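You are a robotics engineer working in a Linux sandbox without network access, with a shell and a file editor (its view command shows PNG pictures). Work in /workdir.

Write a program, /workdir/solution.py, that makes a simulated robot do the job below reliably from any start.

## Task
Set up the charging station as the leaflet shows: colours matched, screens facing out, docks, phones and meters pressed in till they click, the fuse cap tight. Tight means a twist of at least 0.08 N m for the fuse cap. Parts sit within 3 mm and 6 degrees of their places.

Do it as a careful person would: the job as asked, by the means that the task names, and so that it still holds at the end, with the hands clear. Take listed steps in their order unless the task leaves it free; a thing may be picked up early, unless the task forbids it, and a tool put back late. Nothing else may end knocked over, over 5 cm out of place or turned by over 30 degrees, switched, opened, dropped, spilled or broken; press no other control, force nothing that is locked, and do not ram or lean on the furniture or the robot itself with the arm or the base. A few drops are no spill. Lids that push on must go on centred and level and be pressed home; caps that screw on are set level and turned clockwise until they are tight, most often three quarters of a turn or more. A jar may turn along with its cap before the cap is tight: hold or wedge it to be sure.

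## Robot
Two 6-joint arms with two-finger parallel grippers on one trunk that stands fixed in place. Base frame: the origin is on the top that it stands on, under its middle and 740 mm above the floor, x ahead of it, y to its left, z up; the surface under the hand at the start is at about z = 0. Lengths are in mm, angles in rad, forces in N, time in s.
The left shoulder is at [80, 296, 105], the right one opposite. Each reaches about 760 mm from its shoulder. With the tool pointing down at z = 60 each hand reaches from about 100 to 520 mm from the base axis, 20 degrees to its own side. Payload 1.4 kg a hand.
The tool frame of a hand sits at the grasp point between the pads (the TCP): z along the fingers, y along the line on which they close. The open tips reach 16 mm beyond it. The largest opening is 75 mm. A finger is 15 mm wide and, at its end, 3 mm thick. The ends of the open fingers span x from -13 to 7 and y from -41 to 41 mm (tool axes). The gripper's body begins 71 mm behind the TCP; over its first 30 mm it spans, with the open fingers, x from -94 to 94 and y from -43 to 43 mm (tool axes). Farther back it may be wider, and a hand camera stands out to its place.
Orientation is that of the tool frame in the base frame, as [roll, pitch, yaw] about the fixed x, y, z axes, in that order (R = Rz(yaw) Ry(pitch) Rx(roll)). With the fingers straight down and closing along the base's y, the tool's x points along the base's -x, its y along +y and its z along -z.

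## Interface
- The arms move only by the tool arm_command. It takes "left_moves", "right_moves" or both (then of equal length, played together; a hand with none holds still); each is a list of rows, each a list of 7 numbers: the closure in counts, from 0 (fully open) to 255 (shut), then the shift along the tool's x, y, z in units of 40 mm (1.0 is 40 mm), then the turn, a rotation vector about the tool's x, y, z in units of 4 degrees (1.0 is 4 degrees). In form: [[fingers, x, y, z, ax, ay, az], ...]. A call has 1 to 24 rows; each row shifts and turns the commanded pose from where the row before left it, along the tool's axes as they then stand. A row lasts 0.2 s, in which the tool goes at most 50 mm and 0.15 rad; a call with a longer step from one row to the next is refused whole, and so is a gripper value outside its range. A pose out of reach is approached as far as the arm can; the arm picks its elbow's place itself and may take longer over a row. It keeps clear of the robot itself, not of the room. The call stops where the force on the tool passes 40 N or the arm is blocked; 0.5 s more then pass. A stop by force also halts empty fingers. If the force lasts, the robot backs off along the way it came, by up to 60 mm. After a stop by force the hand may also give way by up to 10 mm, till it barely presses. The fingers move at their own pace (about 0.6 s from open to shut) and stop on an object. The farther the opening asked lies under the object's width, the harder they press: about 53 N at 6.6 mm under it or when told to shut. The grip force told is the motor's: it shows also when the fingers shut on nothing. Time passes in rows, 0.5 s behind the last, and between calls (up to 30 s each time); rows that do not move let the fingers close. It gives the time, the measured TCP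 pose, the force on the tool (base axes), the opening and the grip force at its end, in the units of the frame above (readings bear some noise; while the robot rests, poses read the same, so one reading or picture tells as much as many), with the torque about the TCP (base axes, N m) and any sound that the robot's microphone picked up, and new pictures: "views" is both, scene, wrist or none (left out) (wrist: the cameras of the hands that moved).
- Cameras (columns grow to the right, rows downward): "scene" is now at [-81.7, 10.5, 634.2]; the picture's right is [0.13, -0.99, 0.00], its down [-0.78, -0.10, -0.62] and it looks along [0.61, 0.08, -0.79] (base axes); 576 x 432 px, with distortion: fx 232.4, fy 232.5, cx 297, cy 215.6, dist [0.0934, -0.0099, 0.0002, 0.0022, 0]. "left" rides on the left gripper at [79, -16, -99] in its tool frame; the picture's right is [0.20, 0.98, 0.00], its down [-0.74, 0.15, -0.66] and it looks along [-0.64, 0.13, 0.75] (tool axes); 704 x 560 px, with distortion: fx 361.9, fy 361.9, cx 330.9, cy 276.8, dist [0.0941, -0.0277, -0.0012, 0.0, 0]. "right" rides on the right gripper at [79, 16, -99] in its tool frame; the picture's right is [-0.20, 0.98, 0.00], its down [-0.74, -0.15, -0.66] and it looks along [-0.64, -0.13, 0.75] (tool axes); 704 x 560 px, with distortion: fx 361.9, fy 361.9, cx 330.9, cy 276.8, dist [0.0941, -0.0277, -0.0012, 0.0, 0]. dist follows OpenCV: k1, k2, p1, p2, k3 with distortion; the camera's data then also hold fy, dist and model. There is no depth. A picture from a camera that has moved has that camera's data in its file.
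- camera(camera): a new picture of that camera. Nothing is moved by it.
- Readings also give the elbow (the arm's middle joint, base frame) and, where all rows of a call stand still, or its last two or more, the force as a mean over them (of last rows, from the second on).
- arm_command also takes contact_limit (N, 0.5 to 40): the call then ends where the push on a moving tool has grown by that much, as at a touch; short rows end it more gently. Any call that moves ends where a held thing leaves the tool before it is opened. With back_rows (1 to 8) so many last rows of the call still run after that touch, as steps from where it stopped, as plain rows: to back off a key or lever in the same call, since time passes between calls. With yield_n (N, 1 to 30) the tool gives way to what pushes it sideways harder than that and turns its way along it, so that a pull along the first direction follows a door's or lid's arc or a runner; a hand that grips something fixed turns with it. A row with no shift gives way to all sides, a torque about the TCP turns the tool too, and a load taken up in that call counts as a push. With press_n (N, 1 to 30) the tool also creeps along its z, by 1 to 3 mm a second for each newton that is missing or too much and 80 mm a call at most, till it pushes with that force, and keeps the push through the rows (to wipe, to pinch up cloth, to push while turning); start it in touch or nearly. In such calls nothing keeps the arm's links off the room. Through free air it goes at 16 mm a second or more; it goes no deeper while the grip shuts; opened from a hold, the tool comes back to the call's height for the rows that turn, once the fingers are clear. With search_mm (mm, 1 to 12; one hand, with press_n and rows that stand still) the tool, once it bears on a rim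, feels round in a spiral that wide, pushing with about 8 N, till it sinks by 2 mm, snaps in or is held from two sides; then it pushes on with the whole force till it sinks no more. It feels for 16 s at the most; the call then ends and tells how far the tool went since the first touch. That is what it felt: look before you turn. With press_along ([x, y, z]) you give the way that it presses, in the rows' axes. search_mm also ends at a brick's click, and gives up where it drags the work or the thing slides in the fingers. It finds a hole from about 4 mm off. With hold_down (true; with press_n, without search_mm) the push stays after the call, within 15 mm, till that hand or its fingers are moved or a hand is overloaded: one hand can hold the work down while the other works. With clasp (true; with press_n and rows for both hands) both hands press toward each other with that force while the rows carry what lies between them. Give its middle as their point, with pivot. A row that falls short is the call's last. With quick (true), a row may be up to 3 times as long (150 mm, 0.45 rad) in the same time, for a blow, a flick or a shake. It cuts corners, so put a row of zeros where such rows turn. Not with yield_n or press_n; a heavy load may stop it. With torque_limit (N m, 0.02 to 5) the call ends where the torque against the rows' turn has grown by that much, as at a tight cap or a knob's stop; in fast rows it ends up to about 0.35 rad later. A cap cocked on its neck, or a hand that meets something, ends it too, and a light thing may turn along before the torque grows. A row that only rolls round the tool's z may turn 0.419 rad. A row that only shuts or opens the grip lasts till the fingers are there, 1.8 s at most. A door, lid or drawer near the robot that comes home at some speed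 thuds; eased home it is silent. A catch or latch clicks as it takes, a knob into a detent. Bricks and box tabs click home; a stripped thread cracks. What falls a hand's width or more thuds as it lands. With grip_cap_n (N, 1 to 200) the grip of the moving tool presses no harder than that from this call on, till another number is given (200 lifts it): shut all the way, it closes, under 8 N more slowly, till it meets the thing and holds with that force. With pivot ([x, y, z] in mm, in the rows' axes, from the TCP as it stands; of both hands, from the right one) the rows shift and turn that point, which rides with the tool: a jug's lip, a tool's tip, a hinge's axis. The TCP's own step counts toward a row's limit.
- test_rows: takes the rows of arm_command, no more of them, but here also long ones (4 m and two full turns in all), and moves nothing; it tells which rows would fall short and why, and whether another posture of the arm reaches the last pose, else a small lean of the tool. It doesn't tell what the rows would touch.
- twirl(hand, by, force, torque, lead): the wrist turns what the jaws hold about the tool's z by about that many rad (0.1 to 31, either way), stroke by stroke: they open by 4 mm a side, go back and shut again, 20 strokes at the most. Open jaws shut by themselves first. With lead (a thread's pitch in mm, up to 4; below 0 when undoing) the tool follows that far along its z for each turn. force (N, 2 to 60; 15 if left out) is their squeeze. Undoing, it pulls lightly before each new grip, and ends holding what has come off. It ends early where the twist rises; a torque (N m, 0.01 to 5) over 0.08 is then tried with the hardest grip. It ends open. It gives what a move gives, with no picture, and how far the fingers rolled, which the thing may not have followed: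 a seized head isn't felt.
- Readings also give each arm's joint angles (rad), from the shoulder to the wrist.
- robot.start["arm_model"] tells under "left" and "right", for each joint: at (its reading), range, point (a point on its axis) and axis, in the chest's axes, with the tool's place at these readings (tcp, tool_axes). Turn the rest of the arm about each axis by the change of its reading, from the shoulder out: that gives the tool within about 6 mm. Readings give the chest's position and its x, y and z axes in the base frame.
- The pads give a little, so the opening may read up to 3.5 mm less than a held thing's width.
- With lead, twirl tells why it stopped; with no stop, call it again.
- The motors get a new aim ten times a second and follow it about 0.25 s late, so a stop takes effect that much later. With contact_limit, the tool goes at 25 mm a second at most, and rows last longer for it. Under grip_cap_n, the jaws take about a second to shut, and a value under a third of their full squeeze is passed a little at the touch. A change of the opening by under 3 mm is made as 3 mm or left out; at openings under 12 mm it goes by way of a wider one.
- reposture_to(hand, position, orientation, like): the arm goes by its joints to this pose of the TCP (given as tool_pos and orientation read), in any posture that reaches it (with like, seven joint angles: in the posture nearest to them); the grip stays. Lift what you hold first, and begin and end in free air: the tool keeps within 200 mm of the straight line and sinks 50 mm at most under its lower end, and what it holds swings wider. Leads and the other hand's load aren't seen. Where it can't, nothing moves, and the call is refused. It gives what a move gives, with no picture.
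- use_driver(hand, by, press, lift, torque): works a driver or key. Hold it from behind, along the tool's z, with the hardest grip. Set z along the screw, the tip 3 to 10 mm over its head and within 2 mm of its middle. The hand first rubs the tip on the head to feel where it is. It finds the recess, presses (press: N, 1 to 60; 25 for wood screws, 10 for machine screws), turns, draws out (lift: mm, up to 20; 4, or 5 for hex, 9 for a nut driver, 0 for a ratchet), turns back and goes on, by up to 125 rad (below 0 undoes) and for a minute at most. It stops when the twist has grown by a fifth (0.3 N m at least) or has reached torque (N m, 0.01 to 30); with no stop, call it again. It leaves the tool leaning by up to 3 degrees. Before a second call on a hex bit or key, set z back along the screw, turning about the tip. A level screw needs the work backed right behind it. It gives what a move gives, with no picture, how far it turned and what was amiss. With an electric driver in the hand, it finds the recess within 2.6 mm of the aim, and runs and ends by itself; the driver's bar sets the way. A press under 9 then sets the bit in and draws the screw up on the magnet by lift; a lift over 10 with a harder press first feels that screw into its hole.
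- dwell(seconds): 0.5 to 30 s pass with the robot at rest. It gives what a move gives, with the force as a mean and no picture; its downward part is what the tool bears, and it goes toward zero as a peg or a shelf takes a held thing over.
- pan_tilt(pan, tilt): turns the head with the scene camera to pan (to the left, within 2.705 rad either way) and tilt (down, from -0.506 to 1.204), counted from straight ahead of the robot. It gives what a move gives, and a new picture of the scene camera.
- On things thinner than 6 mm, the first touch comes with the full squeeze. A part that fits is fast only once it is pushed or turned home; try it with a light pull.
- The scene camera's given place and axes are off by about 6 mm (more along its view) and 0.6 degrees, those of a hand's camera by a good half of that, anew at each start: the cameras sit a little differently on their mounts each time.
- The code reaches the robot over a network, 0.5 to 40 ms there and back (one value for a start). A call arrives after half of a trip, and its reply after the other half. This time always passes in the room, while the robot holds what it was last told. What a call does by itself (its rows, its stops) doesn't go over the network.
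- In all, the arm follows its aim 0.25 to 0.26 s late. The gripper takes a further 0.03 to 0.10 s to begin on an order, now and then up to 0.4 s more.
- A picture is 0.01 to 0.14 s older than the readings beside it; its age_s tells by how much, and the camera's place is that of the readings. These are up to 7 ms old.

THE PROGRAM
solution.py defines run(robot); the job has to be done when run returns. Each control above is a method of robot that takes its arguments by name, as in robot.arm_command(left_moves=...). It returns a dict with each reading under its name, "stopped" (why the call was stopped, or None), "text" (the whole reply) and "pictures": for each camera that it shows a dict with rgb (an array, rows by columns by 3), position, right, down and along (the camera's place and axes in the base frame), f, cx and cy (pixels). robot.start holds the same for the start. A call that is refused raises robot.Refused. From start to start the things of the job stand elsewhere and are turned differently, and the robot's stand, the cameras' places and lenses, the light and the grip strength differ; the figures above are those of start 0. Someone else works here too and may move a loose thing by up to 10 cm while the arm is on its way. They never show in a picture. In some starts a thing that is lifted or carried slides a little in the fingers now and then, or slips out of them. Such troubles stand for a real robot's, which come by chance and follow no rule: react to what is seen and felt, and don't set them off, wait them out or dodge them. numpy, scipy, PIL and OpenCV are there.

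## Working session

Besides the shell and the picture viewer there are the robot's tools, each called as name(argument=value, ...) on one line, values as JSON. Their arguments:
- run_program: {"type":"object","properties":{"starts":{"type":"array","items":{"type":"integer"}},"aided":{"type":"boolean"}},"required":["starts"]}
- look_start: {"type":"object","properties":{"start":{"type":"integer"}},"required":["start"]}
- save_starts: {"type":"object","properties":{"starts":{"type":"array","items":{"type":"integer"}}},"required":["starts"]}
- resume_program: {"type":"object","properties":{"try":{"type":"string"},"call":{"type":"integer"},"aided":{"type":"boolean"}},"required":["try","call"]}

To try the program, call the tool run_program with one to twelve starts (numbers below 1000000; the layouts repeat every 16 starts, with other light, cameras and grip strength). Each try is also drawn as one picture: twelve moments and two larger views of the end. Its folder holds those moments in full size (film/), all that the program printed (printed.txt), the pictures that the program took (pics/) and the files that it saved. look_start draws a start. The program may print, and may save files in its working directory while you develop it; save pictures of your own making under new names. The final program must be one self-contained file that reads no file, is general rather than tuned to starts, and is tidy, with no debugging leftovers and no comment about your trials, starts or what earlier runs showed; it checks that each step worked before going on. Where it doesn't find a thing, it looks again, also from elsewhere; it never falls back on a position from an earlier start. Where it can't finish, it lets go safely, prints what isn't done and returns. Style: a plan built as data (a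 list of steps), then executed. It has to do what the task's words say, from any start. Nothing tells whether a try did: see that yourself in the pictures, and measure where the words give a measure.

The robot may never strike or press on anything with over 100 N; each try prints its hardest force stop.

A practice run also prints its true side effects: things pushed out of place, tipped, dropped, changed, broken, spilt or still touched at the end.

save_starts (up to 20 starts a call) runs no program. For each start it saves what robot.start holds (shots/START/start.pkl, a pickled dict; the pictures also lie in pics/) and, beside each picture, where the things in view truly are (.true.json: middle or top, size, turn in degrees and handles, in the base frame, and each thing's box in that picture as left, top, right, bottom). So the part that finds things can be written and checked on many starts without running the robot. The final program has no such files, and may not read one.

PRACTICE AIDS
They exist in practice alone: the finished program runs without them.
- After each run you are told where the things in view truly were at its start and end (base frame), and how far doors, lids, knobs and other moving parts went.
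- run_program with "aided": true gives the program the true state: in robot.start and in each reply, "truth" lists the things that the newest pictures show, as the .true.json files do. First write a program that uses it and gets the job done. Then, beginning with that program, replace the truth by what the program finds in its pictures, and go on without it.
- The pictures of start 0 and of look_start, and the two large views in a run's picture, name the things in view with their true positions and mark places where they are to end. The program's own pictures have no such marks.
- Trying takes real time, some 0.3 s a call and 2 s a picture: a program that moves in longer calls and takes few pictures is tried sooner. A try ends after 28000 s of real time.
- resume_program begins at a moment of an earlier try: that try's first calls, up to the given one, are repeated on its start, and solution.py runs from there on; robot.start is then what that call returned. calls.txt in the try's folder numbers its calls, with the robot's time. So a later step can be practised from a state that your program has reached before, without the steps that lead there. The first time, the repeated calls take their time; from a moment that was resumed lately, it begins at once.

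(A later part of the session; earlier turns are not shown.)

View /workdir/v/a.png

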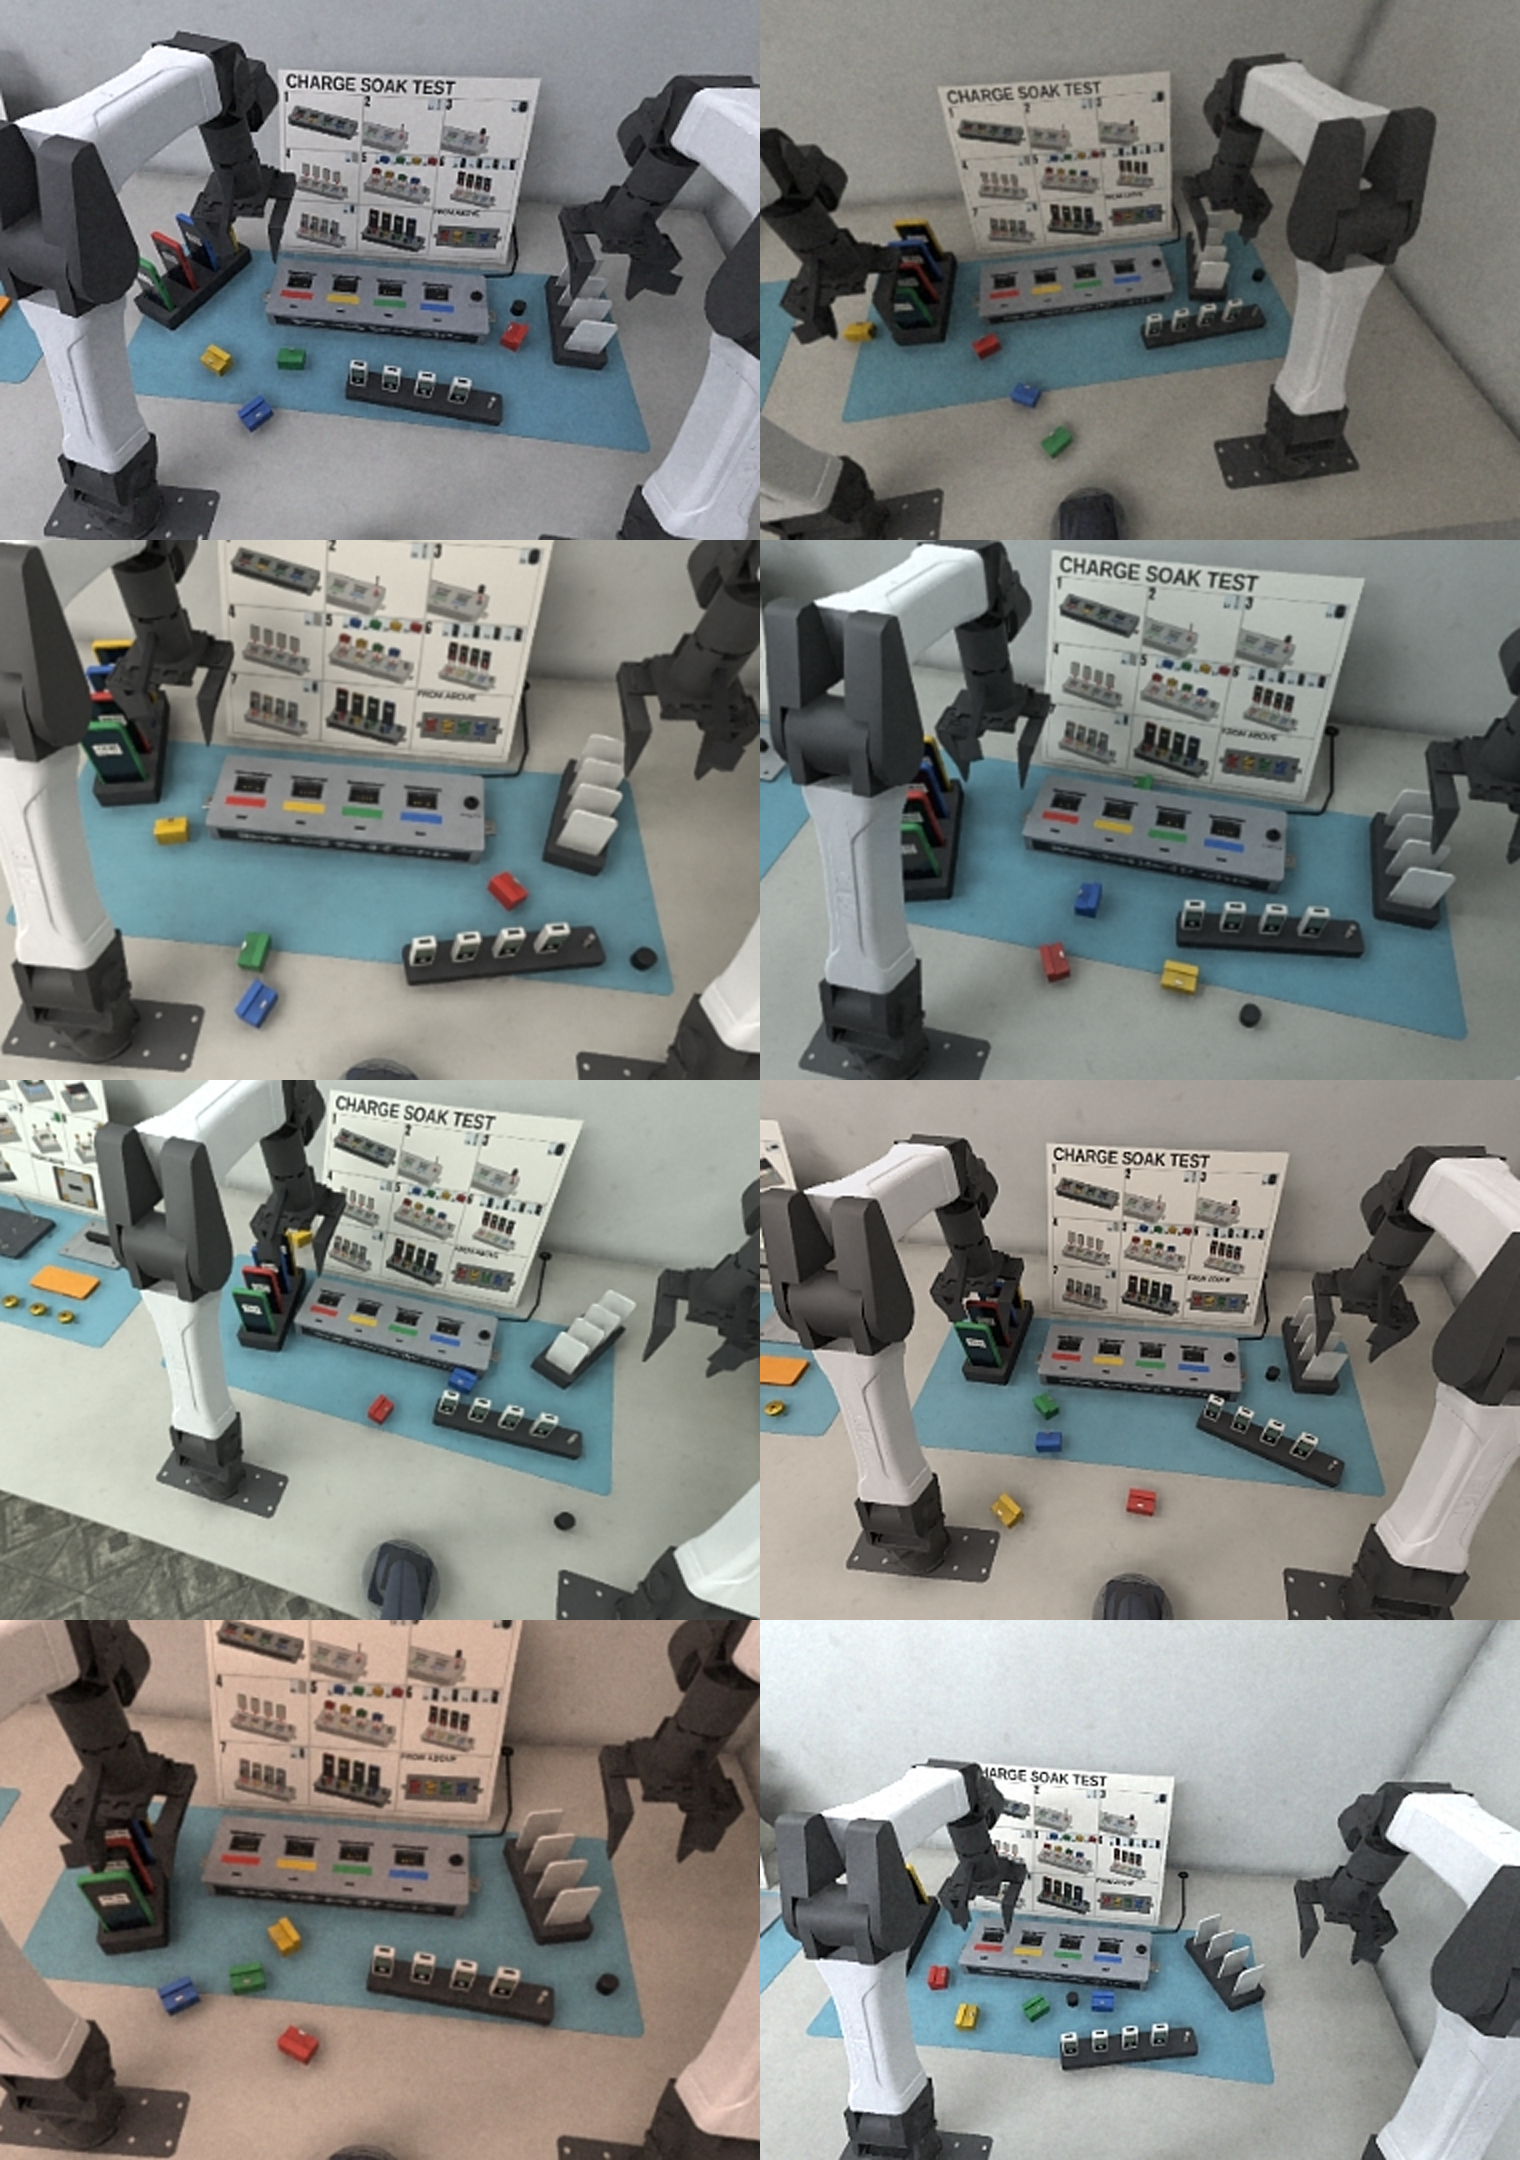

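View /workdir/v/b.png

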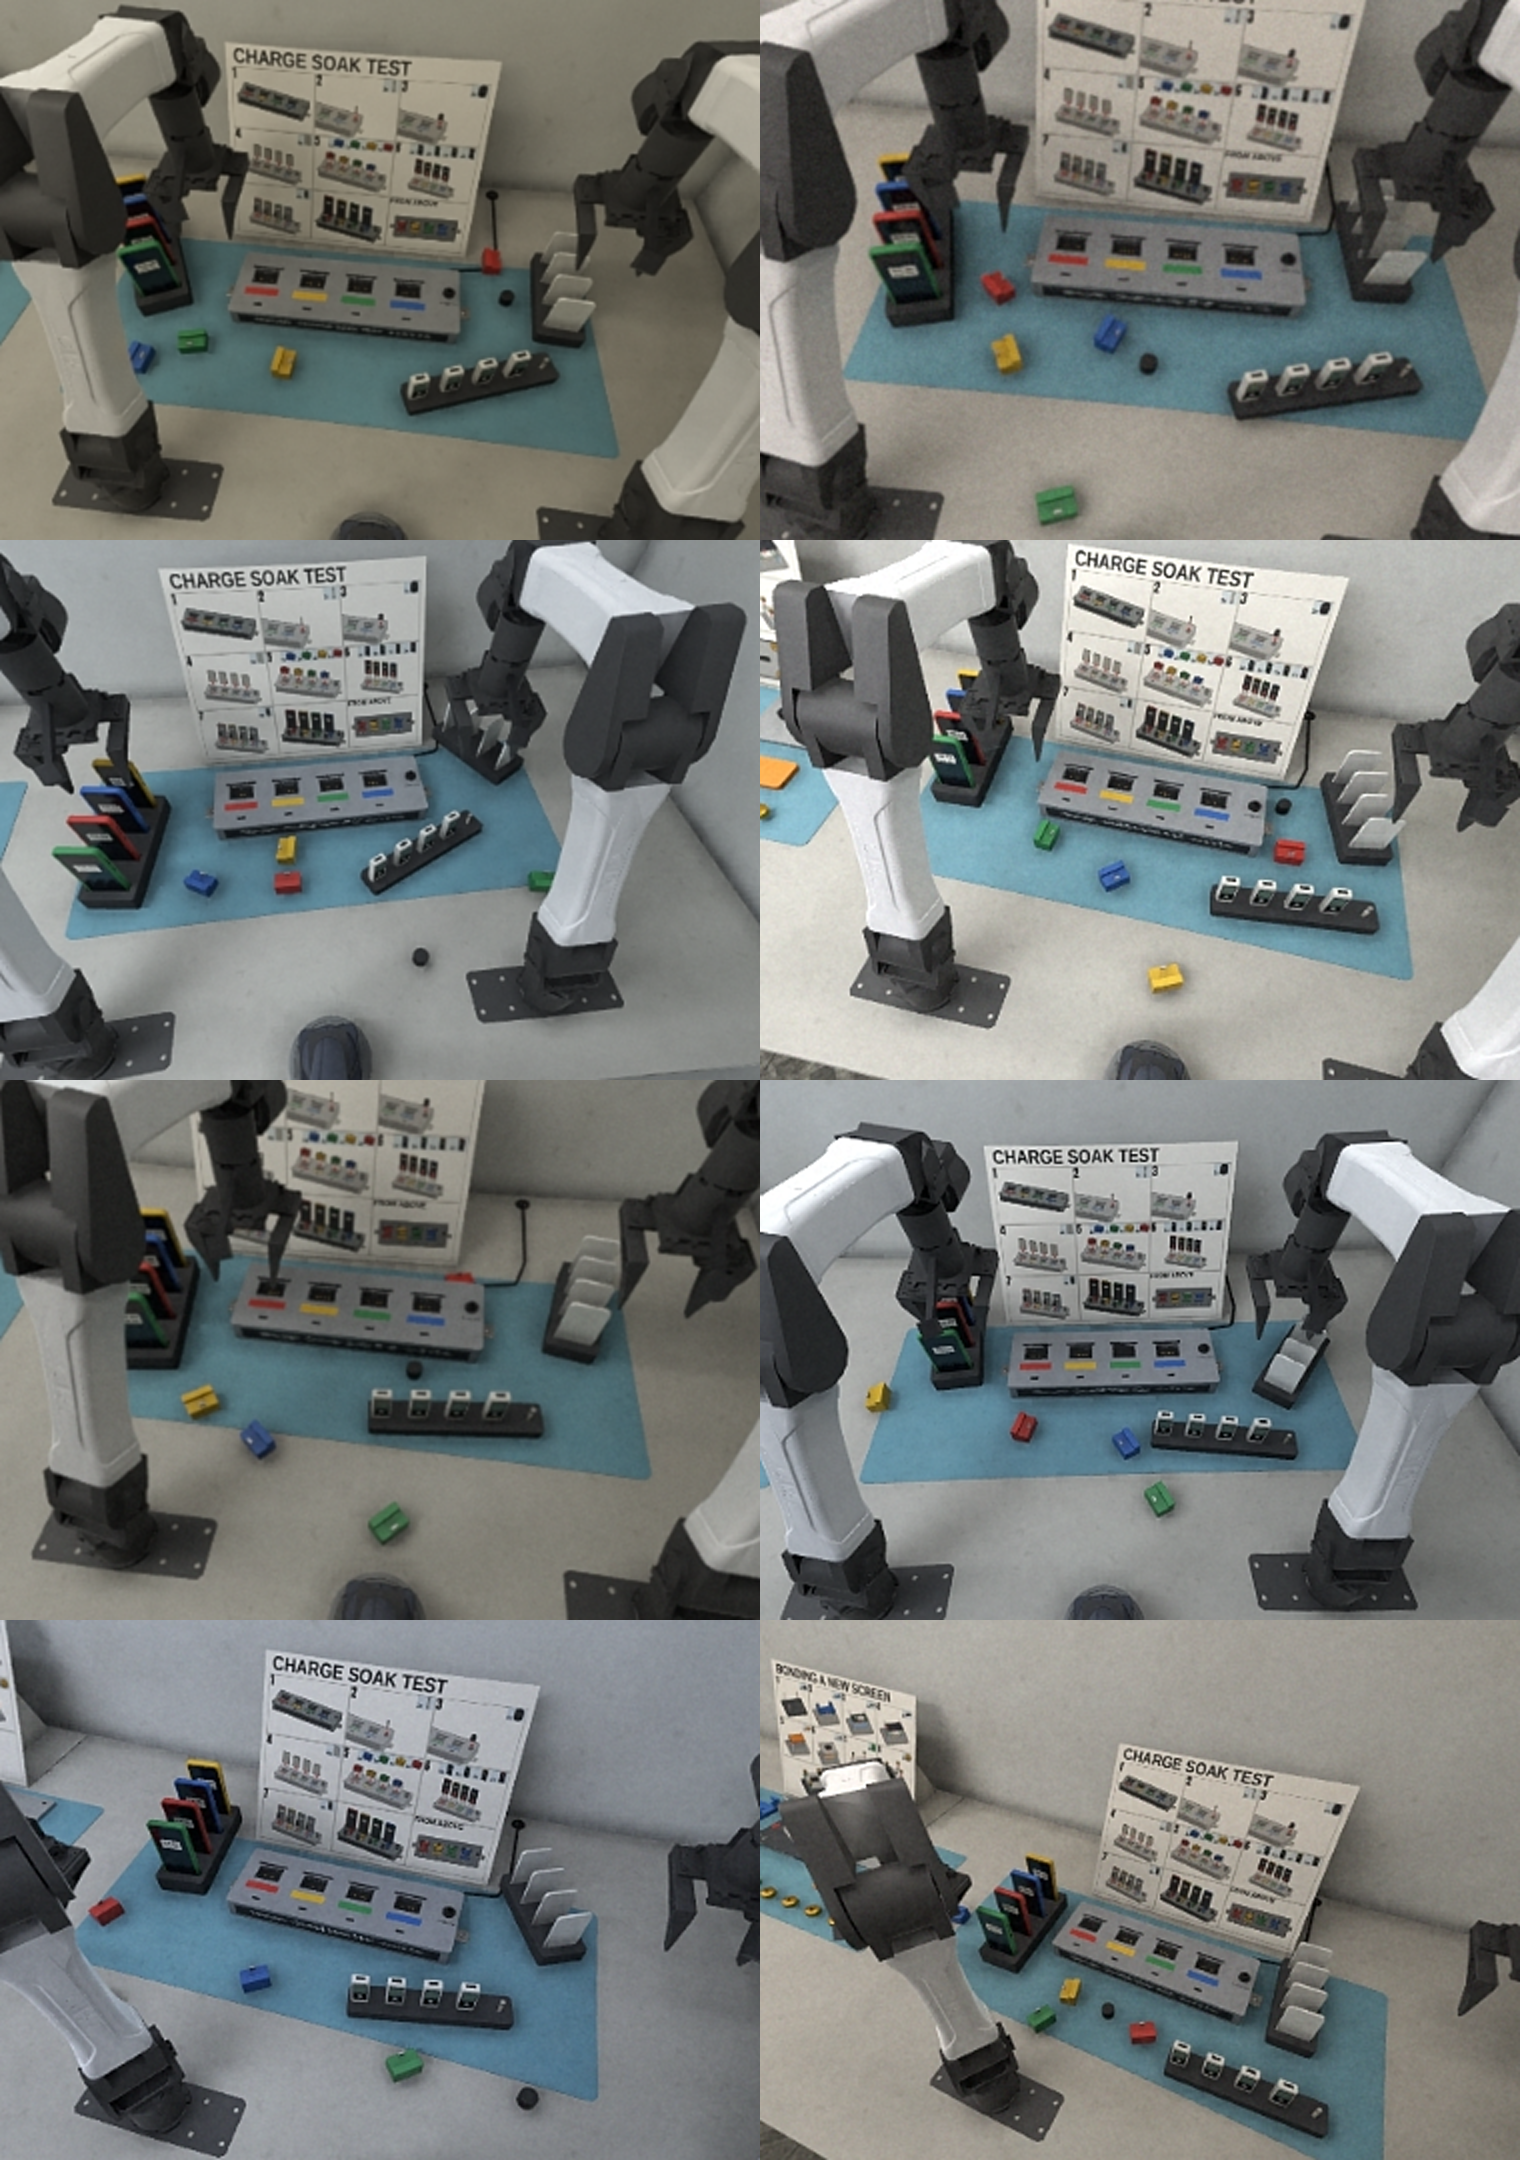

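```bash
cd /workdir; python3 - <<'E'
import json,pickle
names=set()
for i in range(16):
    T={}
    for c in ['scene','left','right']:
        for t in json.load(open(f'shots/{i}/pics/000_{c}.true.json'))['things']:
            T[(t['name'],tuple(t['centre']))]=t; names.add(t['name'])
    d=pickle.load(open(f'shots/{i}/start.pkl','rb'))
    print('start',i,'L',d['left_tool_pos'],'R',d['right_tool_pos'],'head',d['head pan, tilt'],'scene f',d['pictures']['scene']['f'],d['pictures']['scene']['position'],'wf',d['pictures'].get('left',{}).get('f'),d['pictures'].get('right',{}).get('f'), list(d['pictures']))
    s=''
    for (n,c),t in sorted(T.items()):
        if 'dock' in n or n in('green phone','yellow phone') or not ('phone' in n or 'rest' in n or 'meter' in n): s+=f" {n.replace(' dock','D').replace(' phone','P')}({c[0]:.0f},{c[1]:.0f},{t['yaw']:.0f},t{t['tilt']})"
    r=[(c,t['yaw']) for (n,c),t in sorted(T.items()) if 'rest' in n]; m=sorted([(c[1],c[0],t['yaw']) for (n,c),t in T.items() if 'meter' in n])
    print('   ',s,'rest',r[0],r[-1][0][:2],'meter',m[0],m[-1][:2])
print(names)
E
```

```text
start 0 L [388.4, 220.6, 150.0] R [398.3, -294.6, 121.9] head [0.133, 0.904] scene f 232.4 [-81.7  10.5 634.2] wf 361.9 361.9 ['scene', 'right', 'left']
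     blueD(200,181,139,t3) greenD(298,149,-87,t0) greenP(371,381,-116,t0) redD(384,-199,-26,t0) yellowD(280,263,63,t0) yellowP(511,312,-116,t0) rest ((362.0, -293.0, 51.0), -93.0) (493.0, -300.0) meter (-104.0, 254.0, -94.0) (40.0, 265.0)
start 1 L [306.1, 294.5, 123.1] R [397.9, -295.1, 122.1] head [-0.154, 0.949] scene f 200.3 [-84.8 -11.6 630.6] wf 361.9 361.9 ['scene', 'right', 'left']
     blueD(210,80,-118,t4) greenD(128,36,-55,t0) greenP(366,260,-93,t0) redD(316,146,-64,t0) yellowD(382,362,-93,t0) yellowP(522,252,-93,t0) rest ((374.0, -277.0, 51.0), -103.0) (503.0, -306.0) meter (-293.0, 299.0, -86.0) (-149.0, 290.0)
start 2 L [397.9, 294.7, 114.8] R [398.6, -294.7, 122.2] head [0.115, 0.981] scene f 282.4 [-86.4   8.5 628.2] wf 361.9 361.9 ['scene', 'right', 'left']
     blueD(99,143,158,t0) fuse(211,-220,-77,t0) greenD(159,158,-7,t4) greenP(381,381,-78,t0) redD(275,-136,-139,t0) yellowD(317,302,-75,t0) yellowP(533,414,-78,t0) rest ((341.0, -222.0, 51.0), -105.0) (469.0, -255.0) meter (-126.0, 189.0, -77.0) (-33.0, 167.0)
start 3 L [398.3, 294.0, 113.4] R [397.9, -294.5, 121.3] head [0.22, 0.92] scene f 280.2 [-81.4  17.6 629.6] wf 361.9 361.9 ['scene', 'right', 'left']
     blueD(296,140,0,t0) fuse(313,-188,-81,t0) greenD(511,110,2,t0) greenP(273,367,-73,t0) redD(200,158,-149,t3) yellowD(212,5,89,t6) yellowP(422,414,-73,t0) rest ((375.0, -260.0, 51.0), -91.0) (507.0, -262.0) meter (-93.0, 298.0, -81.0) (2.0, 282.0)
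start 4 L [398.0, 294.9, 150.4] R [397.9, -295.3, 122.3] head [0.326, 1.014] scene f 209.0 [-91.8  23.  625.8] wf 361.9 361.9 ['scene', 'right', 'left']
     blueD(346,-21,77,t0) fuse cap(157,-201,108,t0) greenP(331,357,-83,t0) redD(248,97,163,t0) yellowD(618,392,-37,t0) yellowP(485,377,-83,t0) rest ((422.0, -168.0, 51.0), -119.0) (538.0, -232.0) meter (-151.0, 282.0, -88.0) (-7.0, 277.0)
start 5 L [396.9, 295.6, 114.3] R [397.9, -295.0, 121.8] head [0.113, 0.944] scene f 213.7 [-84.    8.6 631. ] wf 361.9 361.9 ['scene', 'right', 'left']
     blueD(243,160,-82,t0) greenD(312,180,-134,t0) greenP(379,303,-92,t0) redD(157,0,86,t0) yellowD(121,197,54,t0) yellowP(535,299,-92,t0) rest ((419.0, -289.0, 51.0), -88.0) (551.0, -285.0) meter (-239.0, 264.0, -112.0) (-106.0, 319.0)
start 6 L [308.4, 295.3, 134.2] R [397.6, -294.6, 130.6] head [0.112, 0.977] scene f 280.4 [-86.1   8.4 628.6] wf 361.9 361.9 ['scene', 'right', 'left']
     blueD(204,244,126,t3) fuse(243,-192,-95,t0) greenD(236,166,109,t0) greenP(288,324,-74,t0) redD(158,90,-114,t0) yellowD(302,131,38,t0) yellowP(438,370,-73,t0) rest ((361.0, -229.0, 51.0), -76.0) (489.0, -198.0) meter (-96.0, 252.0, -95.0) (0.0, 261.0)
start 7 L [397.9, 294.2, 115.5] R [397.9, -295.1, 122.9] head [0.112, 0.834] scene f 199.2 [-77.7   9.2 639.8] wf 361.9 361.9 ['scene', 'right', 'left']
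     blueD(327,74,93,t0) greenD(300,191,137,t0) greenP(363,495,-86,t0) redD(345,387,-166,t0) yellowD(269,304,-172,t0) yellowP(518,507,-86,t0) rest ((374.0, -179.0, 51.0), -60.0) (489.0, -114.0) meter (-28.0, 257.0, -77.0) (112.0, 223.0)
start 8 L [398.1, 294.3, 126.1] R [398.7, -295.4, 126.5] head [0.12, 0.962] scene f 233.9 [-85.1   9.  629.8] wf 361.9 361.9 ['scene', 'right', 'left']
     blueD(230,367,177,t0) greenD(266,298,103,t0) greenP(345,371,-63,t0) redD(486,-163,-179,t0) yellowD(245,152,177,t0) yellowP(484,442,-63,t0) rest ((354.0, -257.0, 51.0), -94.0) (485.0, -266.0) meter (-180.0, 268.0, -69.0) (-46.0, 216.0)
start 9 L [387.6, 220.1, 123.3] R [397.5, -294.6, 118.1] head [0.098, 0.96] scene f 282.6 [-84.9   7.4 629.7] wf 361.9 361.9 ['scene', 'right', 'left']
     blueD(308,42,159,t0) fuse(287,-314,-74,t0) greenD(89,77,109,t0) greenP(325,294,-75,t0) redD(368,201,-136,t0) yellowD(264,167,27,t0) yellowP(477,334,-75,t0) rest ((421.0, -314.0, 50.0), -88.0) (556.0, -309.0) meter (-221.0, 261.0, -74.0) (-129.0, 236.0)
start 10 L [397.2, 294.0, 132.4] R [397.8, -294.3, 125.8] head [-0.136, 0.991] scene f 222.4 [-87.3 -10.  627.4] wf 361.9 361.9 ['scene', 'right', 'left']
     blueD(281,175,-120,t0) fuse(341,-269,-63,t0) greenD(216,-357,-101,t7) greenP(282,301,-98,t0) redD(264,41,-91,t0) yellowD(324,40,-9,t0) yellowP(436,279,-98,t0) rest ((459.0, -368.0, 51.0), -58.0) (571.0, -298.0) meter (-184.0, 298.0, -63.0) (-98.0, 255.0)
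start 11 L [396.2, 294.1, 114.9] R [398.5, -295.3, 121.8] head [0.248, 0.981] scene f 238.5 [-88.2  18.2 628.3] wf 361.9 361.9 ['scene', 'right', 'left']
     blueD(272,103,131,t0) greenD(321,225,175,t0) greenP(376,396,-86,t0) redD(379,-150,93,t0) yellowD(138,1,-64,t0) yellowP(532,406,-86,t0) rest ((410.0, -258.0, 51.0), -80.0) (540.0, -235.0) meter (-204.0, 289.0, -83.0) (-61.0, 272.0)
start 12 L [388.2, 219.5, 114.3] R [397.9, -295.3, 121.7] head [0.133, 1.011] scene f 260.1 [-88.5   9.6 626.1] wf 361.9 361.9 ['scene', 'right', 'left']
     blueD(199,177,50,t3) greenD(113,-2,135,t0) greenP(315,360,-83,t0) redD(509,-72,-76,t0) yellowD(243,264,126,t0) yellowP(470,380,-83,t0) rest ((409.0, -231.0, 51.0), -102.0) (538.0, -257.0) meter (-120.0, 271.0, -84.0) (23.0, 255.0)
start 13 L [408.5, 217.5, 135.4] R [397.8, -295.4, 123.0] head [-0.03, 0.939] scene f 224.5 [-81.3  -2.3 628.7] wf 361.9 361.9 ['scene', 'right', 'left']
     blueD(264,-41,29,t0) greenD(171,-85,26,t0) greenP(407,247,-84,t5) redD(299,123,163,t0) yellowD(366,370,7,t6) yellowP(567,265,-83,t0) rest ((364.0, -305.0, 51.0), -127.0) (469.0, -384.0) meter (-243.0, 264.0, -97.0) (-100.0, 281.0)
start 14 L [186.4, 526.9, 116.0] R [397.6, -294.5, 123.3] head [0.271, 0.92] scene f 251.3 [-84.9  20.8 632.8] wf 361.9 361.9 ['scene', 'right', 'left']
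     blueD(256,260,-56,t0) greenD(191,24,-52,t0) greenP(407,449,-84,t0) redD(308,533,-25,t0) yellowD(154,453,73,t0) yellowP(562,465,-84,t0) rest ((436.0, -155.0, 51.0), -64.0) (555.0, -97.0) meter (-37.0, 293.0, -78.0) (104.0, 264.0)
start 15 L [195.5, 523.5, 110.5] R [397.7, -294.8, 122.4] head [0.436, 0.848] scene f 208.8 [-85.5  34.7 638.6] wf 361.9 361.9 ['scene', 'right', 'left']
     blueD(318,578,94,t4) greenD(184,297,-28,t0) greenP(270,430,-89,t0) redD(231,134,-59,t0) yellowD(250,279,12,t0) yellowP(426,433,-89,t0) rest ((325.0, -81.0, 51.0), -88.0) (457.0, -77.0) meter (-78.0, 214.0, -87.0) (66.0, 207.0)
{'green dock', 'plug-in meter', 'back rest', 'fuse cap', 'blue dock', 'yellow phone', 'blue phone', 'yellow dock', 'fuse', 'red dock', 'red phone', 'green phone'}
```

```bash
cd /workdir; cat > kin.py <<'E'
import numpy as np,pickle
from scipy.spatial.transform import Rotation as Rot
def rot(axis,a): return Rot.from_rotvec(np.asarray(axis,float)*a).as_matrix()
IDX=[0,1,3,4,5,6]
class Kin:
    def __init__(s,start,side):
        m=start['arm_model'][side]
        s.at=np.array(m['at'])[IDX]; s.rng=np.array(m['range'])[IDX]
        C=np.array(start['chest axes']).T; c=np.array(start['chest position'])
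        s.pt=np.array(m['point'])[IDX]@C.T+c; ax=np.array(m['axis'])[IDX]@C.T
        s.ax=ax/np.linalg.norm(ax,axis=1)[:,None]
        s.tcp=C@np.array(m['tcp'])+c; s.R0=Rot.from_matrix(C@np.array(m['tool_axes']).T).as_matrix()
    def fk(s,q,full=False):
        R=np.eye(3);t=np.zeros(3);P=[];A=[]
        for i in range(6):
            P.append(R@s.pt[i]+t);A.append(R@s.ax[i])
            Ri=rot(s.ax[i],q[i]-s.at[i]); t=t+R@(s.pt[i]-Ri@s.pt[i]); R=R@Ri
        p=R@s.tcp+t
        if full: return p,R@s.R0,np.array(P),np.array(A)
        return p,R@s.R0
    def ik(s,p,R,q=None,it=60):
        q=(s.at if q is None else q).copy()
        for _ in range(it):
            pp,RR,P,A=s.fk(q,True)
            e=np.r_[p-pp,200*Rot.from_matrix(R@RR.T).as_rotvec()]
            if np.linalg.norm(e)<.02: break
            J=np.r_[np.cross(A,pp-P).T,200*A.T]
            d=np.linalg.solve(J.T@J+100*np.eye(6),J.T@e); d*=min(1,.4/np.abs(d).max())
            q=q+d
        return q,np.linalg.norm(e),np.minimum(q-s.rng[:,0],s.rng[:,1]-q)
def ori(yaw,tilt,az=None):
    az=yaw if az is None else az
    R0=np.diag([-1.,1,-1])
    return rot([-np.sin(az),np.cos(az),0],-tilt)@rot([0,0,1],yaw)@R0
if __name__=='__main__':
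    d=pickle.load(open('shots/0/start.pkl','rb'))
    K=Kin(d,'right')
    print(K.fk(K.at))
    for tilt in [0,10,20,30,45,60]:
        print('tilt',tilt,'rows z, cols radius from j1 axis: min margin (deg) joint')
        for z in [300,260,220,190,160,130,100,60,20]:
            s=''
            for r in range(100,700,40):
                q,e,m=K.ik(np.array([60+r,-300,z]),ori(0,np.radians(tilt)))
                s+= '    .  ' if e>1 or m.min()<0 else f' {np.degrees(m.min()):3.0f}/j{m.argmin()+1}'
            print(f'{z:4d}',s)
        print('    ',''.join(f'{r:7d}' for r in range(100,700,40)))
E
python3 kin.py
```

```text
(array([ 398.3, -294.6,  121.8]), array([[-0.99978118,  0.00534583, -0.02022427],
       [ 0.00515446,  0.99994156,  0.00950273],
       [ 0.02027389,  0.0093964 , -0.99975031]]))
tilt 0 rows z, cols radius from j1 axis: min margin (deg) joint
 300     .      .      .      .      .      .      .      .      .      .      .      .      .      .      .  
 260     .      .      .      .      .      .      .      .      .      .      .      .      .      .      .  
 220     .      .      .      .      .      .      .      .      .      .      .      .      .      .      .  
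 190     .      .      .      .      .      .      .      .      .      .      .      .      .      .      .  
 160     .     1/j4   4/j4   5/j4   4/j4   2/j4    .      .      .      .      .      .      .      .      .  
 130    4/j4   8/j4  10/j4  11/j4  11/j4   9/j4   6/j4    .      .      .      .      .      .      .      .  
 100   11/j4  15/j4  17/j4  18/j4  18/j4  16/j4  13/j4   7/j4    .      .      .      .      .      .      .  
  60   20/j4  24/j4  27/j4  28/j4  27/j4  25/j4  21/j4  16/j4   9/j4    .      .      .      .      .      .  
  20   26/j3  33/j3  37/j4  37/j4  36/j4  33/j4  30/j4  25/j4  17/j4   4/j4    .      .      .      .      .  
         100    140    180    220    260    300    340    380    420    460    500    540    580    620    660
tilt 10 rows z, cols radius from j1 axis: min margin (deg) joint
 300     .      .      .      .      .      .      .      .      .      .      .      .      .      .      .  
 260     .      .      .      .      .      .      .      .      .      .      .      .      .      .      .  
 220     .      .      .      .      .      .      .      .      .      .      .      .      .      .      .  
 190     .     1/j4   4/j4   6/j4   7/j4   6/j4   4/j4    .      .      .      .      .      .      .      .  
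 160    2/j4   7/j4  10/j4  13/j4  14/j4  13/j4  11/j4   7/j4    .      .      .      .      .      .      .  
 130    8/j4  13/j4  17/j4  19/j4  21/j4  20/j4  18/j4  15/j4   9/j4    .      .      .      .      .      .  
 100   14/j4  20/j4  24/j4  26/j4  27/j4  27/j4  25/j4  22/j4  17/j4   7/j4    .      .      .      .      .  
  60   22/j4  29/j4  33/j4  36/j4  37/j4  36/j4  34/j4  31/j4  26/j4  18/j4    .      .      .      .      .  
  20   22/j3  27/j3  33/j3  41/j3  46/j4  45/j4  43/j4  39/j4  34/j4  27/j4  14/j4    .      .      .      .  
         100    140    180    220    260    300    340    380    420    460    500    540    580    620    660
tilt 20 rows z, cols radius from j1 axis: min margin (deg) joint
 300     .      .      .      .      .      .      .      .      .      .      .      .      .      .      .  
 260     .      .      .      .     0/j4    .      .      .      .      .      .      .      .      .      .  
 220     .     1/j4   5/j4   8/j4  10/j4  10/j4   9/j4   6/j4    .      .      .      .      .      .      .  
 190    1/j4   6/j4  11/j4  14/j4  17/j4  18/j4  17/j4  15/j4  10/j4    .      .      .      .      .      .  
 160    6/j4  12/j4  17/j4  21/j4  23/j4  24/j4  24/j4  22/j4  19/j4  11/j4    .      .      .      .      .  
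 130   11/j4  18/j4  23/j4  28/j4  30/j4  31/j4  31/j4  29/j4  26/j4  20/j4   7/j4    .      .      .      .  
 100   16/j4  24/j4  30/j4  34/j4  37/j4  38/j4  38/j4  36/j4  33/j4  28/j4  19/j4    .      .      .      .  
  60   23/j4  29/j3  34/j3  40/j3  47/j4  47/j4  47/j4  45/j4  42/j4  37/j4  30/j4  10/j4    .      .      .  
  20   17/j3  21/j3  26/j3  32/j3  40/j3  48/j3  56/j4  54/j4  50/j4  45/j4  38/j4  27/j4    .      .      .  
         100    140    180    220    260    300    340    380    420    460    500    540    580    620    660
tilt 30 rows z, cols radius from j1 axis: min margin (deg) joint
 300     .      .      .      .     1/j4   2/j4   1/j4    .      .      .      .      .      .      .      .  
 260     .      .     5/j4   9/j4  11/j4  13/j4  13/j4  11/j4   6/j4    .      .      .      .      .      .  
 220    1/j4   7/j4  13/j4  17/j4  20/j4  22/j4  23/j4  22/j4  20/j4  14/j4    .      .      .      .      .  
 190    5/j4  12/j4  18/j4  23/j4  27/j4  29/j4  30/j4  30/j4  28/j4  23/j4  14/j4    .      .      .      .  
 160   10/j4  17/j4  24/j4  29/j4  33/j4  36/j4  37/j4  37/j4  35/j4  32/j4  25/j4    .      .      .      .  
 130   14/j4  23/j4  30/j4  36/j4  40/j4  42/j4  44/j4  43/j4  42/j4  39/j4  33/j4  23/j4    .      .      .  
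 100   18/j4  28/j4  36/j4  40/j3  46/j3  49/j4  51/j4  50/j4  49/j4  46/j4  41/j4  32/j4    .      .      .  
  60   22/j2  24/j3  27/j3  31/j3  37/j3  45/j3  53/j3  59/j4  57/j4  54/j4  49/j4  42/j4  26/j3    .      .  
  20   14/j3  15/j3  18/j3  24/j3  30/j3  38/j3  47/j3  56/j3  66/j4  62/j4  58/j4  51/j4  40/j4    .      .  
         100    140    180    220    260    300    340    380    420    460    500    540    580    620    660
tilt 45 rows z, cols radius from j1 axis: min margin (deg) joint
 300     .     5/j4  11/j4  16/j4  20/j4  23/j4  25/j4  25/j4  24/j4  20/j4    .      .      .      .      .  
 260    4/j4  11/j4  18/j4  23/j4  28/j4  32/j4  34/j4  35/j4  35/j4  33/j4  28/j4    .      .      .      .  
 220    9/j4  17/j4  24/j4  31/j4  36/j4  40/j4  43/j4  45/j4  45/j4  43/j4  40/j4  34/j4    .      .      .  
 190   13/j4  21/j4  29/j4  36/j4  42/j4  47/j4  50/j4  51/j4  52/j4  51/j4  48/j4  43/j4  31/j3    .      .  
 160   15/j4  25/j4  34/j4  42/j4  46/j3  50/j3  56/j3  58/j4  59/j4  58/j4  55/j4  51/j4  43/j4    .      .  
 130   13/j2  22/j2  32/j2  35/j3  39/j3  43/j3  49/j3  57/j3  65/j3  64/j4  62/j4  58/j4  51/j4  24/j3    .  
 100    8/j2  18/j2  26/j3  28/j3  32/j3  37/j3  43/j3  51/j3  60/j3  69/j3  68/j4  64/j4  58/j4  40/j3    .  
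  60     .    13/j2  17/j3  19/j3  23/j3  29/j3  36/j3  44/j3  53/j3  63/j3  74/j3  73/j4  67/j4  51/j3    .  
  20     .     7/j2   8/j3  11/j3  16/j3  23/j3  30/j3  39/j3  48/j3  59/j3  70/j3  80/j4  74/j4  58/j3  22/j3
         100    140    180    220    260    300    340    380    420    460    500    540    580    620    660
tilt 60 rows z, cols radius from j1 axis: min margin (deg) joint
 300   11/j4  18/j4  26/j4  32/j4  38/j4  43/j4  47/j4  49/j4  51/j4  51/j4  49/j4  45/j4  22/j3    .      .  
 260   15/j4  23/j4  31/j4  39/j4  45/j4  51/j4  55/j4  58/j4  60/j4  60/j4  60/j4  57/j4  50/j3    .      .  
 220   13/j2  19/j2  27/j2  35/j2  44/j2  49/j3  53/j3  59/j3  66/j3  70/j4  69/j4  67/j4  63/j4  44/j3    .  
 190    8/j2  14/j2  23/j2  32/j2  39/j3  42/j3  46/j3  52/j3  59/j3  67/j3  76/j4  74/j4  70/j4  55/j3  20/j3
 160    1/j2   9/j2  18/j2  29/j2  32/j3  35/j3  40/j3  46/j3  53/j3  61/j3  71/j3  80/j4  76/j4  63/j3  39/j3
 130     .     3/j2  14/j2  23/j3  25/j3  28/j3  33/j3  40/j3  47/j3  56/j3  65/j3  76/j3  83/j4  69/j3  49/j3
 100     .      .    10/j2  16/j3  18/j3  22/j3  28/j3  35/j3  42/j3  51/j3  61/j3  72/j3  84/j3  74/j3  56/j3
  60     .      .     4/j2   7/j3   9/j3  14/j3  21/j3  29/j3  37/j3  46/j3  56/j3  67/j3  79/j4  76/j2  62/j3
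  20     .      .      .      .     1/j3   8/j3  16/j3  24/j3  33/j3  43/j3  53/j3  64/j3  72/j4  73/j2  64/j2
         100    140    180    220    260    300    340    380    420    460    500    540    580    620    660
```

look_start(start=14)

```text
clock: 0.0
left_tool_pos: [186.4, 526.9, 116.0]
left_orientation: [-3.138, -0.014, -3.13]
left_contact_force: [-0.1, -0.5, -0.4]
left_moment: [0.01, 0.01, -0.01]
left_finger_gap: 75.0
left_grip_force: 0.0
left_joint angles: [-0.923, 0.058, 0.0, 1.806, 1.29, 1.581, -0.909]
left_elbow: [81.0, 328.1, 369.0]
right_tool_pos: [397.6, -294.5, 123.3]
right_orientation: [3.13, -0.017, 3.136]
right_contact_force: [-0.3, 0.1, 0.6]
right_moment: [-0.01, -0.03, 0.04]
right_finger_gap: 75.0
right_grip_force: 0.1
right_joint angles: [0.009, 0.449, 0.0, 1.285, 1.426, 1.559, 0.014]
right_elbow: [194.0, -299.1, 342.9]
chest position: [0.1, 0.1, 104.9]
chest axes: [[1.0, 0.0, 0.0], [0.0, 1.0, 0.0], [0.0, 0.0, 1.0]]
head pan, tilt: [0.271, 0.92]
pictures: runs/002_start14/pics/000_scene.png, runs/002_start14/pics/000_right.png, runs/002_start14/pics/000_left.png
```

View /workdir/runs/002_start14/pics/000_scene.png

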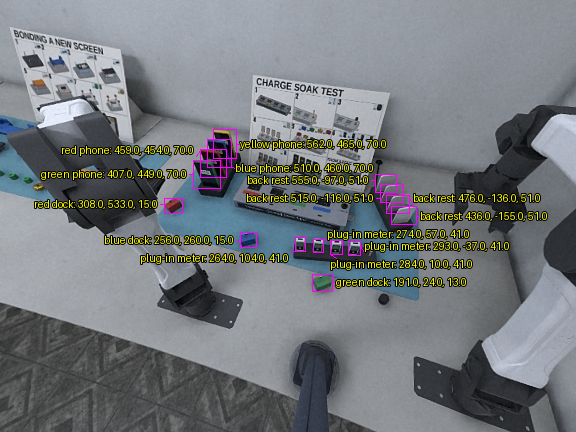

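```bash
cd /workdir; cat > xlib.py <<'E'
import numpy as np,pickle,time,os,sys
from scipy.spatial.transform import Rotation as Rot
def rot(axis,a): return Rot.from_rotvec(np.asarray(axis,float)*a).as_matrix()
def ori(yaw,tilt,az=None):
    az=yaw if az is None else az
    yaw,tilt,az=np.radians([yaw,tilt,az])
    return rot([-np.sin(az),np.cos(az),0],-tilt)@rot([0,0,1],yaw)@np.diag([-1.,1,-1])
LOG=[]
class Arm:
    def __init__(s,robot,side):
        s.r=robot;s.side=side;s.take(robot.start);s.cp,s.cR=s.p.copy(),s.R.copy();s.g=0
    def take(s,rep):
        s.rep=rep;s.p=np.array(rep[s.side+'_tool_pos']);s.R=Rot.from_euler('xyz',rep[s.side+'_orientation']).as_matrix()
    def go(s,p=None,R=None,g=None,step=30,astep=.12,hold=0,tag='',**kw):
        p=s.cp if p is None else np.array(p,float);R=s.cR if R is None else R
        if g is not None:s.g=g
        w=Rot.from_matrix(s.cR.T@R).as_rotvec()
        n=int(max(1,np.ceil(np.linalg.norm(p-s.cp)/step),np.ceil(np.linalg.norm(w)/astep)))
        rows=[];Rc=s.cR
        for i in range(n):
            rows.append([s.g,*(Rc.T@(p-s.cp)/n/40),*(w/n/np.radians(4))]);Rc=Rc@Rot.from_rotvec(w/n).as_matrix()
        rows+=[[s.g,0,0,0,0,0,0]]*hold
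        rows=[[float(x) for x in r] for r in rows]
        while rows:
            k=dict(kw)
            if len(rows)>24:k.pop('views',None)
            t=time.time()
            rep=s.r.arm_command(**{s.side+'_moves':rows[:24]},**k);rows=rows[24:]
            s.take(rep)
            if rep['stopped']:break
        s.cp,s.cR=p.copy(),R.copy()
        print(tag,s.side,'t%.1f'%rep['clock'],'rt%.1f'%(time.time()-t),'cmd',np.round(p,1),'err',np.round(s.p-p,1),np.round(np.degrees(Rot.from_matrix(s.R@R.T).as_rotvec()),1),'F',rep[s.side+'_contact_force'],'gap',rep[s.side+'_finger_gap'],rep['stopped'] or '')
        LOG.append((tag,s.side,p,R,rep))
        return rep
E
cat xlib.py > solution.py; cat >> solution.py <<'E'
def run(robot):
    print(os.getcwd(),os.path.exists('/workdir/kin.py'),sys.version, os.cpu_count())
    r=Arm(robot,'right');l=Arm(robot,'left')
    for i in range(3): r.go(tag='still')
    print(r.rep['text'])
    r.go([380,-295,200],ori(0,25))
    r.go([400,-130,300],ori(15,50),views='wrist',hold=2,tag='leaf')
    r.go([470,-60,330],ori(10,58),g=255,views='wrist',hold=2,tag='leaf')
    r.go([470,60,330],ori(15,58),views='wrist',hold=2,tag='leaf')
    r.go([490,60,230],ori(15,58),views='wrist',hold=2,tag='leaf')
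    r.go([490,-60,230],ori(10,58),views='wrist',hold=2,tag='leaf')
    r.go([450,-20,200],ori(15,58),g=0,views='wrist',hold=2,tag='leaf')
    r.go([420,-60,150],ori(0,25,20),views='wrist',hold=2,tag='station')
    r.go([440,-100,110],ori(0,10,20),views='wrist',hold=2,tag='station')
    r.go([300,-100,150],ori(0,10,20),views='wrist',hold=2,tag='tray')
    r.go([240,-120,120],ori(0,10,20),views='both',hold=2,tag='tray')
    for i in range(3): r.go(tag='still')
    print(r.rep['text'])
    l.go([380,220,200],ori(0,25))
    l.go([330,360,200],ori(-26,40),views='wrist',hold=2,tag='phones')
    l.go([250,260,150],ori(0,10),views='wrist',hold=2,tag='dock')
    l.go([280,263,60],ori(0,0),views='wrist',hold=2,tag='dock')
    l.go([280,263,60],ori(-60,0),views='wrist',hold=2,tag='dock')
    l.go([280,263,60],ori(60,0),views='wrist',hold=2,tag='dock')
    pickle.dump(LOG,open('log.pkl','wb'))
E
```

```text
(no output)
```

run_program(starts=[0], aided=true)

```text
start 0: the program ran to its end; ended at 38 s after 23 calls; force stops 0; side effects: none; picture: runs/003_start0/film.png
truly, at the start (base frame, mm): back rest middle [362.0, -293.0, 51.0], turned -93.0 degrees; back rest middle [406.0, -296.0, 51.0], turned -93.0 degrees; back rest middle [450.0, -298.0, 51.0], turned -93.0 degrees; back rest middle [493.0, -300.0, 51.0], turned -93.0 degrees; red dock middle [384.0, -199.0, 15.0], turned -26.0 degrees; red phone middle [417.0, 358.0, 70.0], turned -116.0 degrees; plug-in meter middle [265.0, 40.0, 41.0], turned -94.0 degrees; yellow dock middle [280.0, 263.0, 15.0], turned 63.0 degrees; yellow phone middle [511.0, 312.0, 70.0], turned -116.0 degrees; plug-in meter middle [261.0, -8.0, 41.0], turned -94.0 degrees; green dock middle [298.0, 149.0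, 15.0], turned -87.0 degrees; green phone middle [371.0, 381.0, 70.0], turned -116.0 degrees; plug-in meter middle [258.0, -56.0, 41.0], turned -94.0 degrees; blue dock middle [200.0, 181.0, 14.0], turned 139.0 degrees; blue phone middle [464.0, 335.0, 70.0], turned -116.0 degrees; plug-in meter middle [254.0, -104.0, 41.0], turned -94.0 degrees
truly, at the end (base frame, mm): back rest middle [362.0, -293.0, 51.0], turned -93.0 degrees; back rest middle [406.0, -296.0, 51.0], turned -93.0 degrees; fuse middle [251.0, -152.0, 24.0], turned -94.0 degrees; red dock middle [384.0, -199.0, 15.0], turned -26.0 degrees; red phone middle [417.0, 358.0, 70.0], turned -116.0 degrees; plug-in meter middle [265.0, 40.0, 41.0], turned -94.0 degrees; yellow dock middle [280.0, 263.0, 15.0], turned 63.0 degrees; yellow phone middle [511.0, 312.0, 70.0], turned -116.0 degrees; plug-in meter middle [261.0, -8.0, 41.0], turned -94.0 degrees; green dock middle [298.0, 149.0, 15.0], turned -87.0 degrees; green phone middle [371.0, 381.0, 70.0], turned -116.0 degrees; plug-in meter middle [258.0, -56.0, 41.0], turned -94.0 degrees; blue dock middle [200.0, 181.0, 14.0], turned 139.0 degrees; blue phone middle [464.0, 335.0, 70.0], turned -116.0 degrees; plug-in meter middle [254.0, -104.0, 41.0], turned -94.0 degrees; fuse cap middle [445.0, -212.0, 12.0], turned 149.0 degrees
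 1.  -2.3] F [2.7, 2.2, 1.9] gap 0.0 
leaf right t13.8 rt2.9 cmd [450. -20. 200.] err [ -2.5 -39.2  -8.6] [-0.9  1.1 -0.9] F [3.2, 1.9, 1.5] gap 74.9 
station right t16.0 rt3.5 cmd [420. -60. 150.] err [ -6.4 -40.2   0.1] [-0.5 -0.9 -1.1] F [-3.2, -1.4, -2.2] gap 74.9 
station right t17.5 rt2.6 cmd [ 440. -100.  110.] err [ -5.8 -40.2   2.9] [-0.  -1.2 -2. ] F [-3.3, -0.7, -1.5] gap 74.9 
tray right t19.5 rt3.4 cmd [ 300. -100.  150.] err [ -1.5 -33.8  -1.7] [ 0.9 -0.2 -1.1] F [1.5, 1.2, 1.0] gap 74.9 
tray right t21.0 rt3.9 cmd [ 240. -120.  120.] err [ -5.9 -34.8  -1.6] [ 0.   0.9 -1.3] F [1.6, 0.4, 0.0] gap 74.9 
still right t21.8 rt1.0 cmd [ 240. -120.  120.] err [ -5.8 -34.7  -1.6] [ 0.   0.8 -1.3] F [1.6, 1.1, 0.3] gap 74.9 
still right t22.5 rt0.8 cmd [ 240. -120.  120.] err [ -5.9 -34.7  -1.7] [ 0.   0.8 -1.3] F [2.7, 0.8, 0.2] gap 74.9 
still right t23.2 rt0.8 cmd [ 240. -120.  120.] err [ -5.9 -34.7  -1.7] [ 0.   0.8 -1.3] F [2.2, 0.6, 0.6] gap 74.9 
clock: 23.2
left_tool_pos: [388.4, 220.7, 150.0]
left_orientation: [-3.133, -0.007, 3.136]
left_contact_force: [0.7, 0.3, -0.3]
left_mean force: [-0.19, -0.05, -0.09]
left_moment: [-0.03, -0.01, 0.0]
left_finger_gap: 75.0
left_grip_force: 0.0
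left_joint angles: [0.206, 0.447, 0.0, 1.176, 1.522, 1.562, 0.201]
left_elbow: [191.0, 272.0, 343.1]
right_tool_pos: [234.1, -154.7, 118.3]
right_orientation: [3.081, 0.15, 3.114]
right_contact_force: [2.2, 0.6, 0.6]
right_mean force: [2.05, 0.71, 0.92]
right_moment: [-0.02, 0.04, -0.01]
right_finger_gap: 74.9
right_grip_force: 0.1
right_joint angles: [0.609, -0.187, 0.0, 2.007, 1.164, 1.611, 0.63]
right_elbow: [36.0, -317.1, 364.0]
right joints allow a turn about the tool's z of: [1.396, -2.967]
chest position: [0.1, -0.0, 105.0]
chest axes: [[1.0, 0.0, 0.0], [0.0, 1.0, 0.0], [0.0, 0.0, 1.0]]
head pan, tilt: [0.133, 0.904]
 left t24.6 rt2.1 cmd [380. 220. 200.] err [-4.1  1.3  0.3] [-0.2  1.7 -0.6] F [1.4, 0.2, 2.1] gap 75.0 
phones left t26.5 rt3.8 cmd [330. 360. 200.] err [4.3 3.8 4.2] [ 0.7 -0.9  1. ] F [-0.6, -0.1, 0.6] gap 75.0 
dock left t28.6 rt4.3 cmd [250. 260. 150.] err [4.6 0.  3.6] [-0.5 -1.7 -0.6] F [-0.1, 1.0, -0.1] gap 75.0 
dock left t30.4 rt2.9 cmd [280. 263.  60.] err [ 0.  -1.   4.5] [ 0.4 -0.6  0.2] F [-0.8, -0.2, 1.5] gap 75.0 
dock left t33.1 rt5.0 cmd [280. 263.  60.] err [ 0.9  1.5 -0.3] [0.4 0.4 1. ] F [2.2, 0.2, 0.2] gap 75.0 
dock left t37.7 rt7.5 cmd [280. 263.  60.] err [ 3.7  0.5 -0.6] [ 0.5 -0.2 -1.1] F [1.2, -0.1, 0.5] gap 75.0
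```

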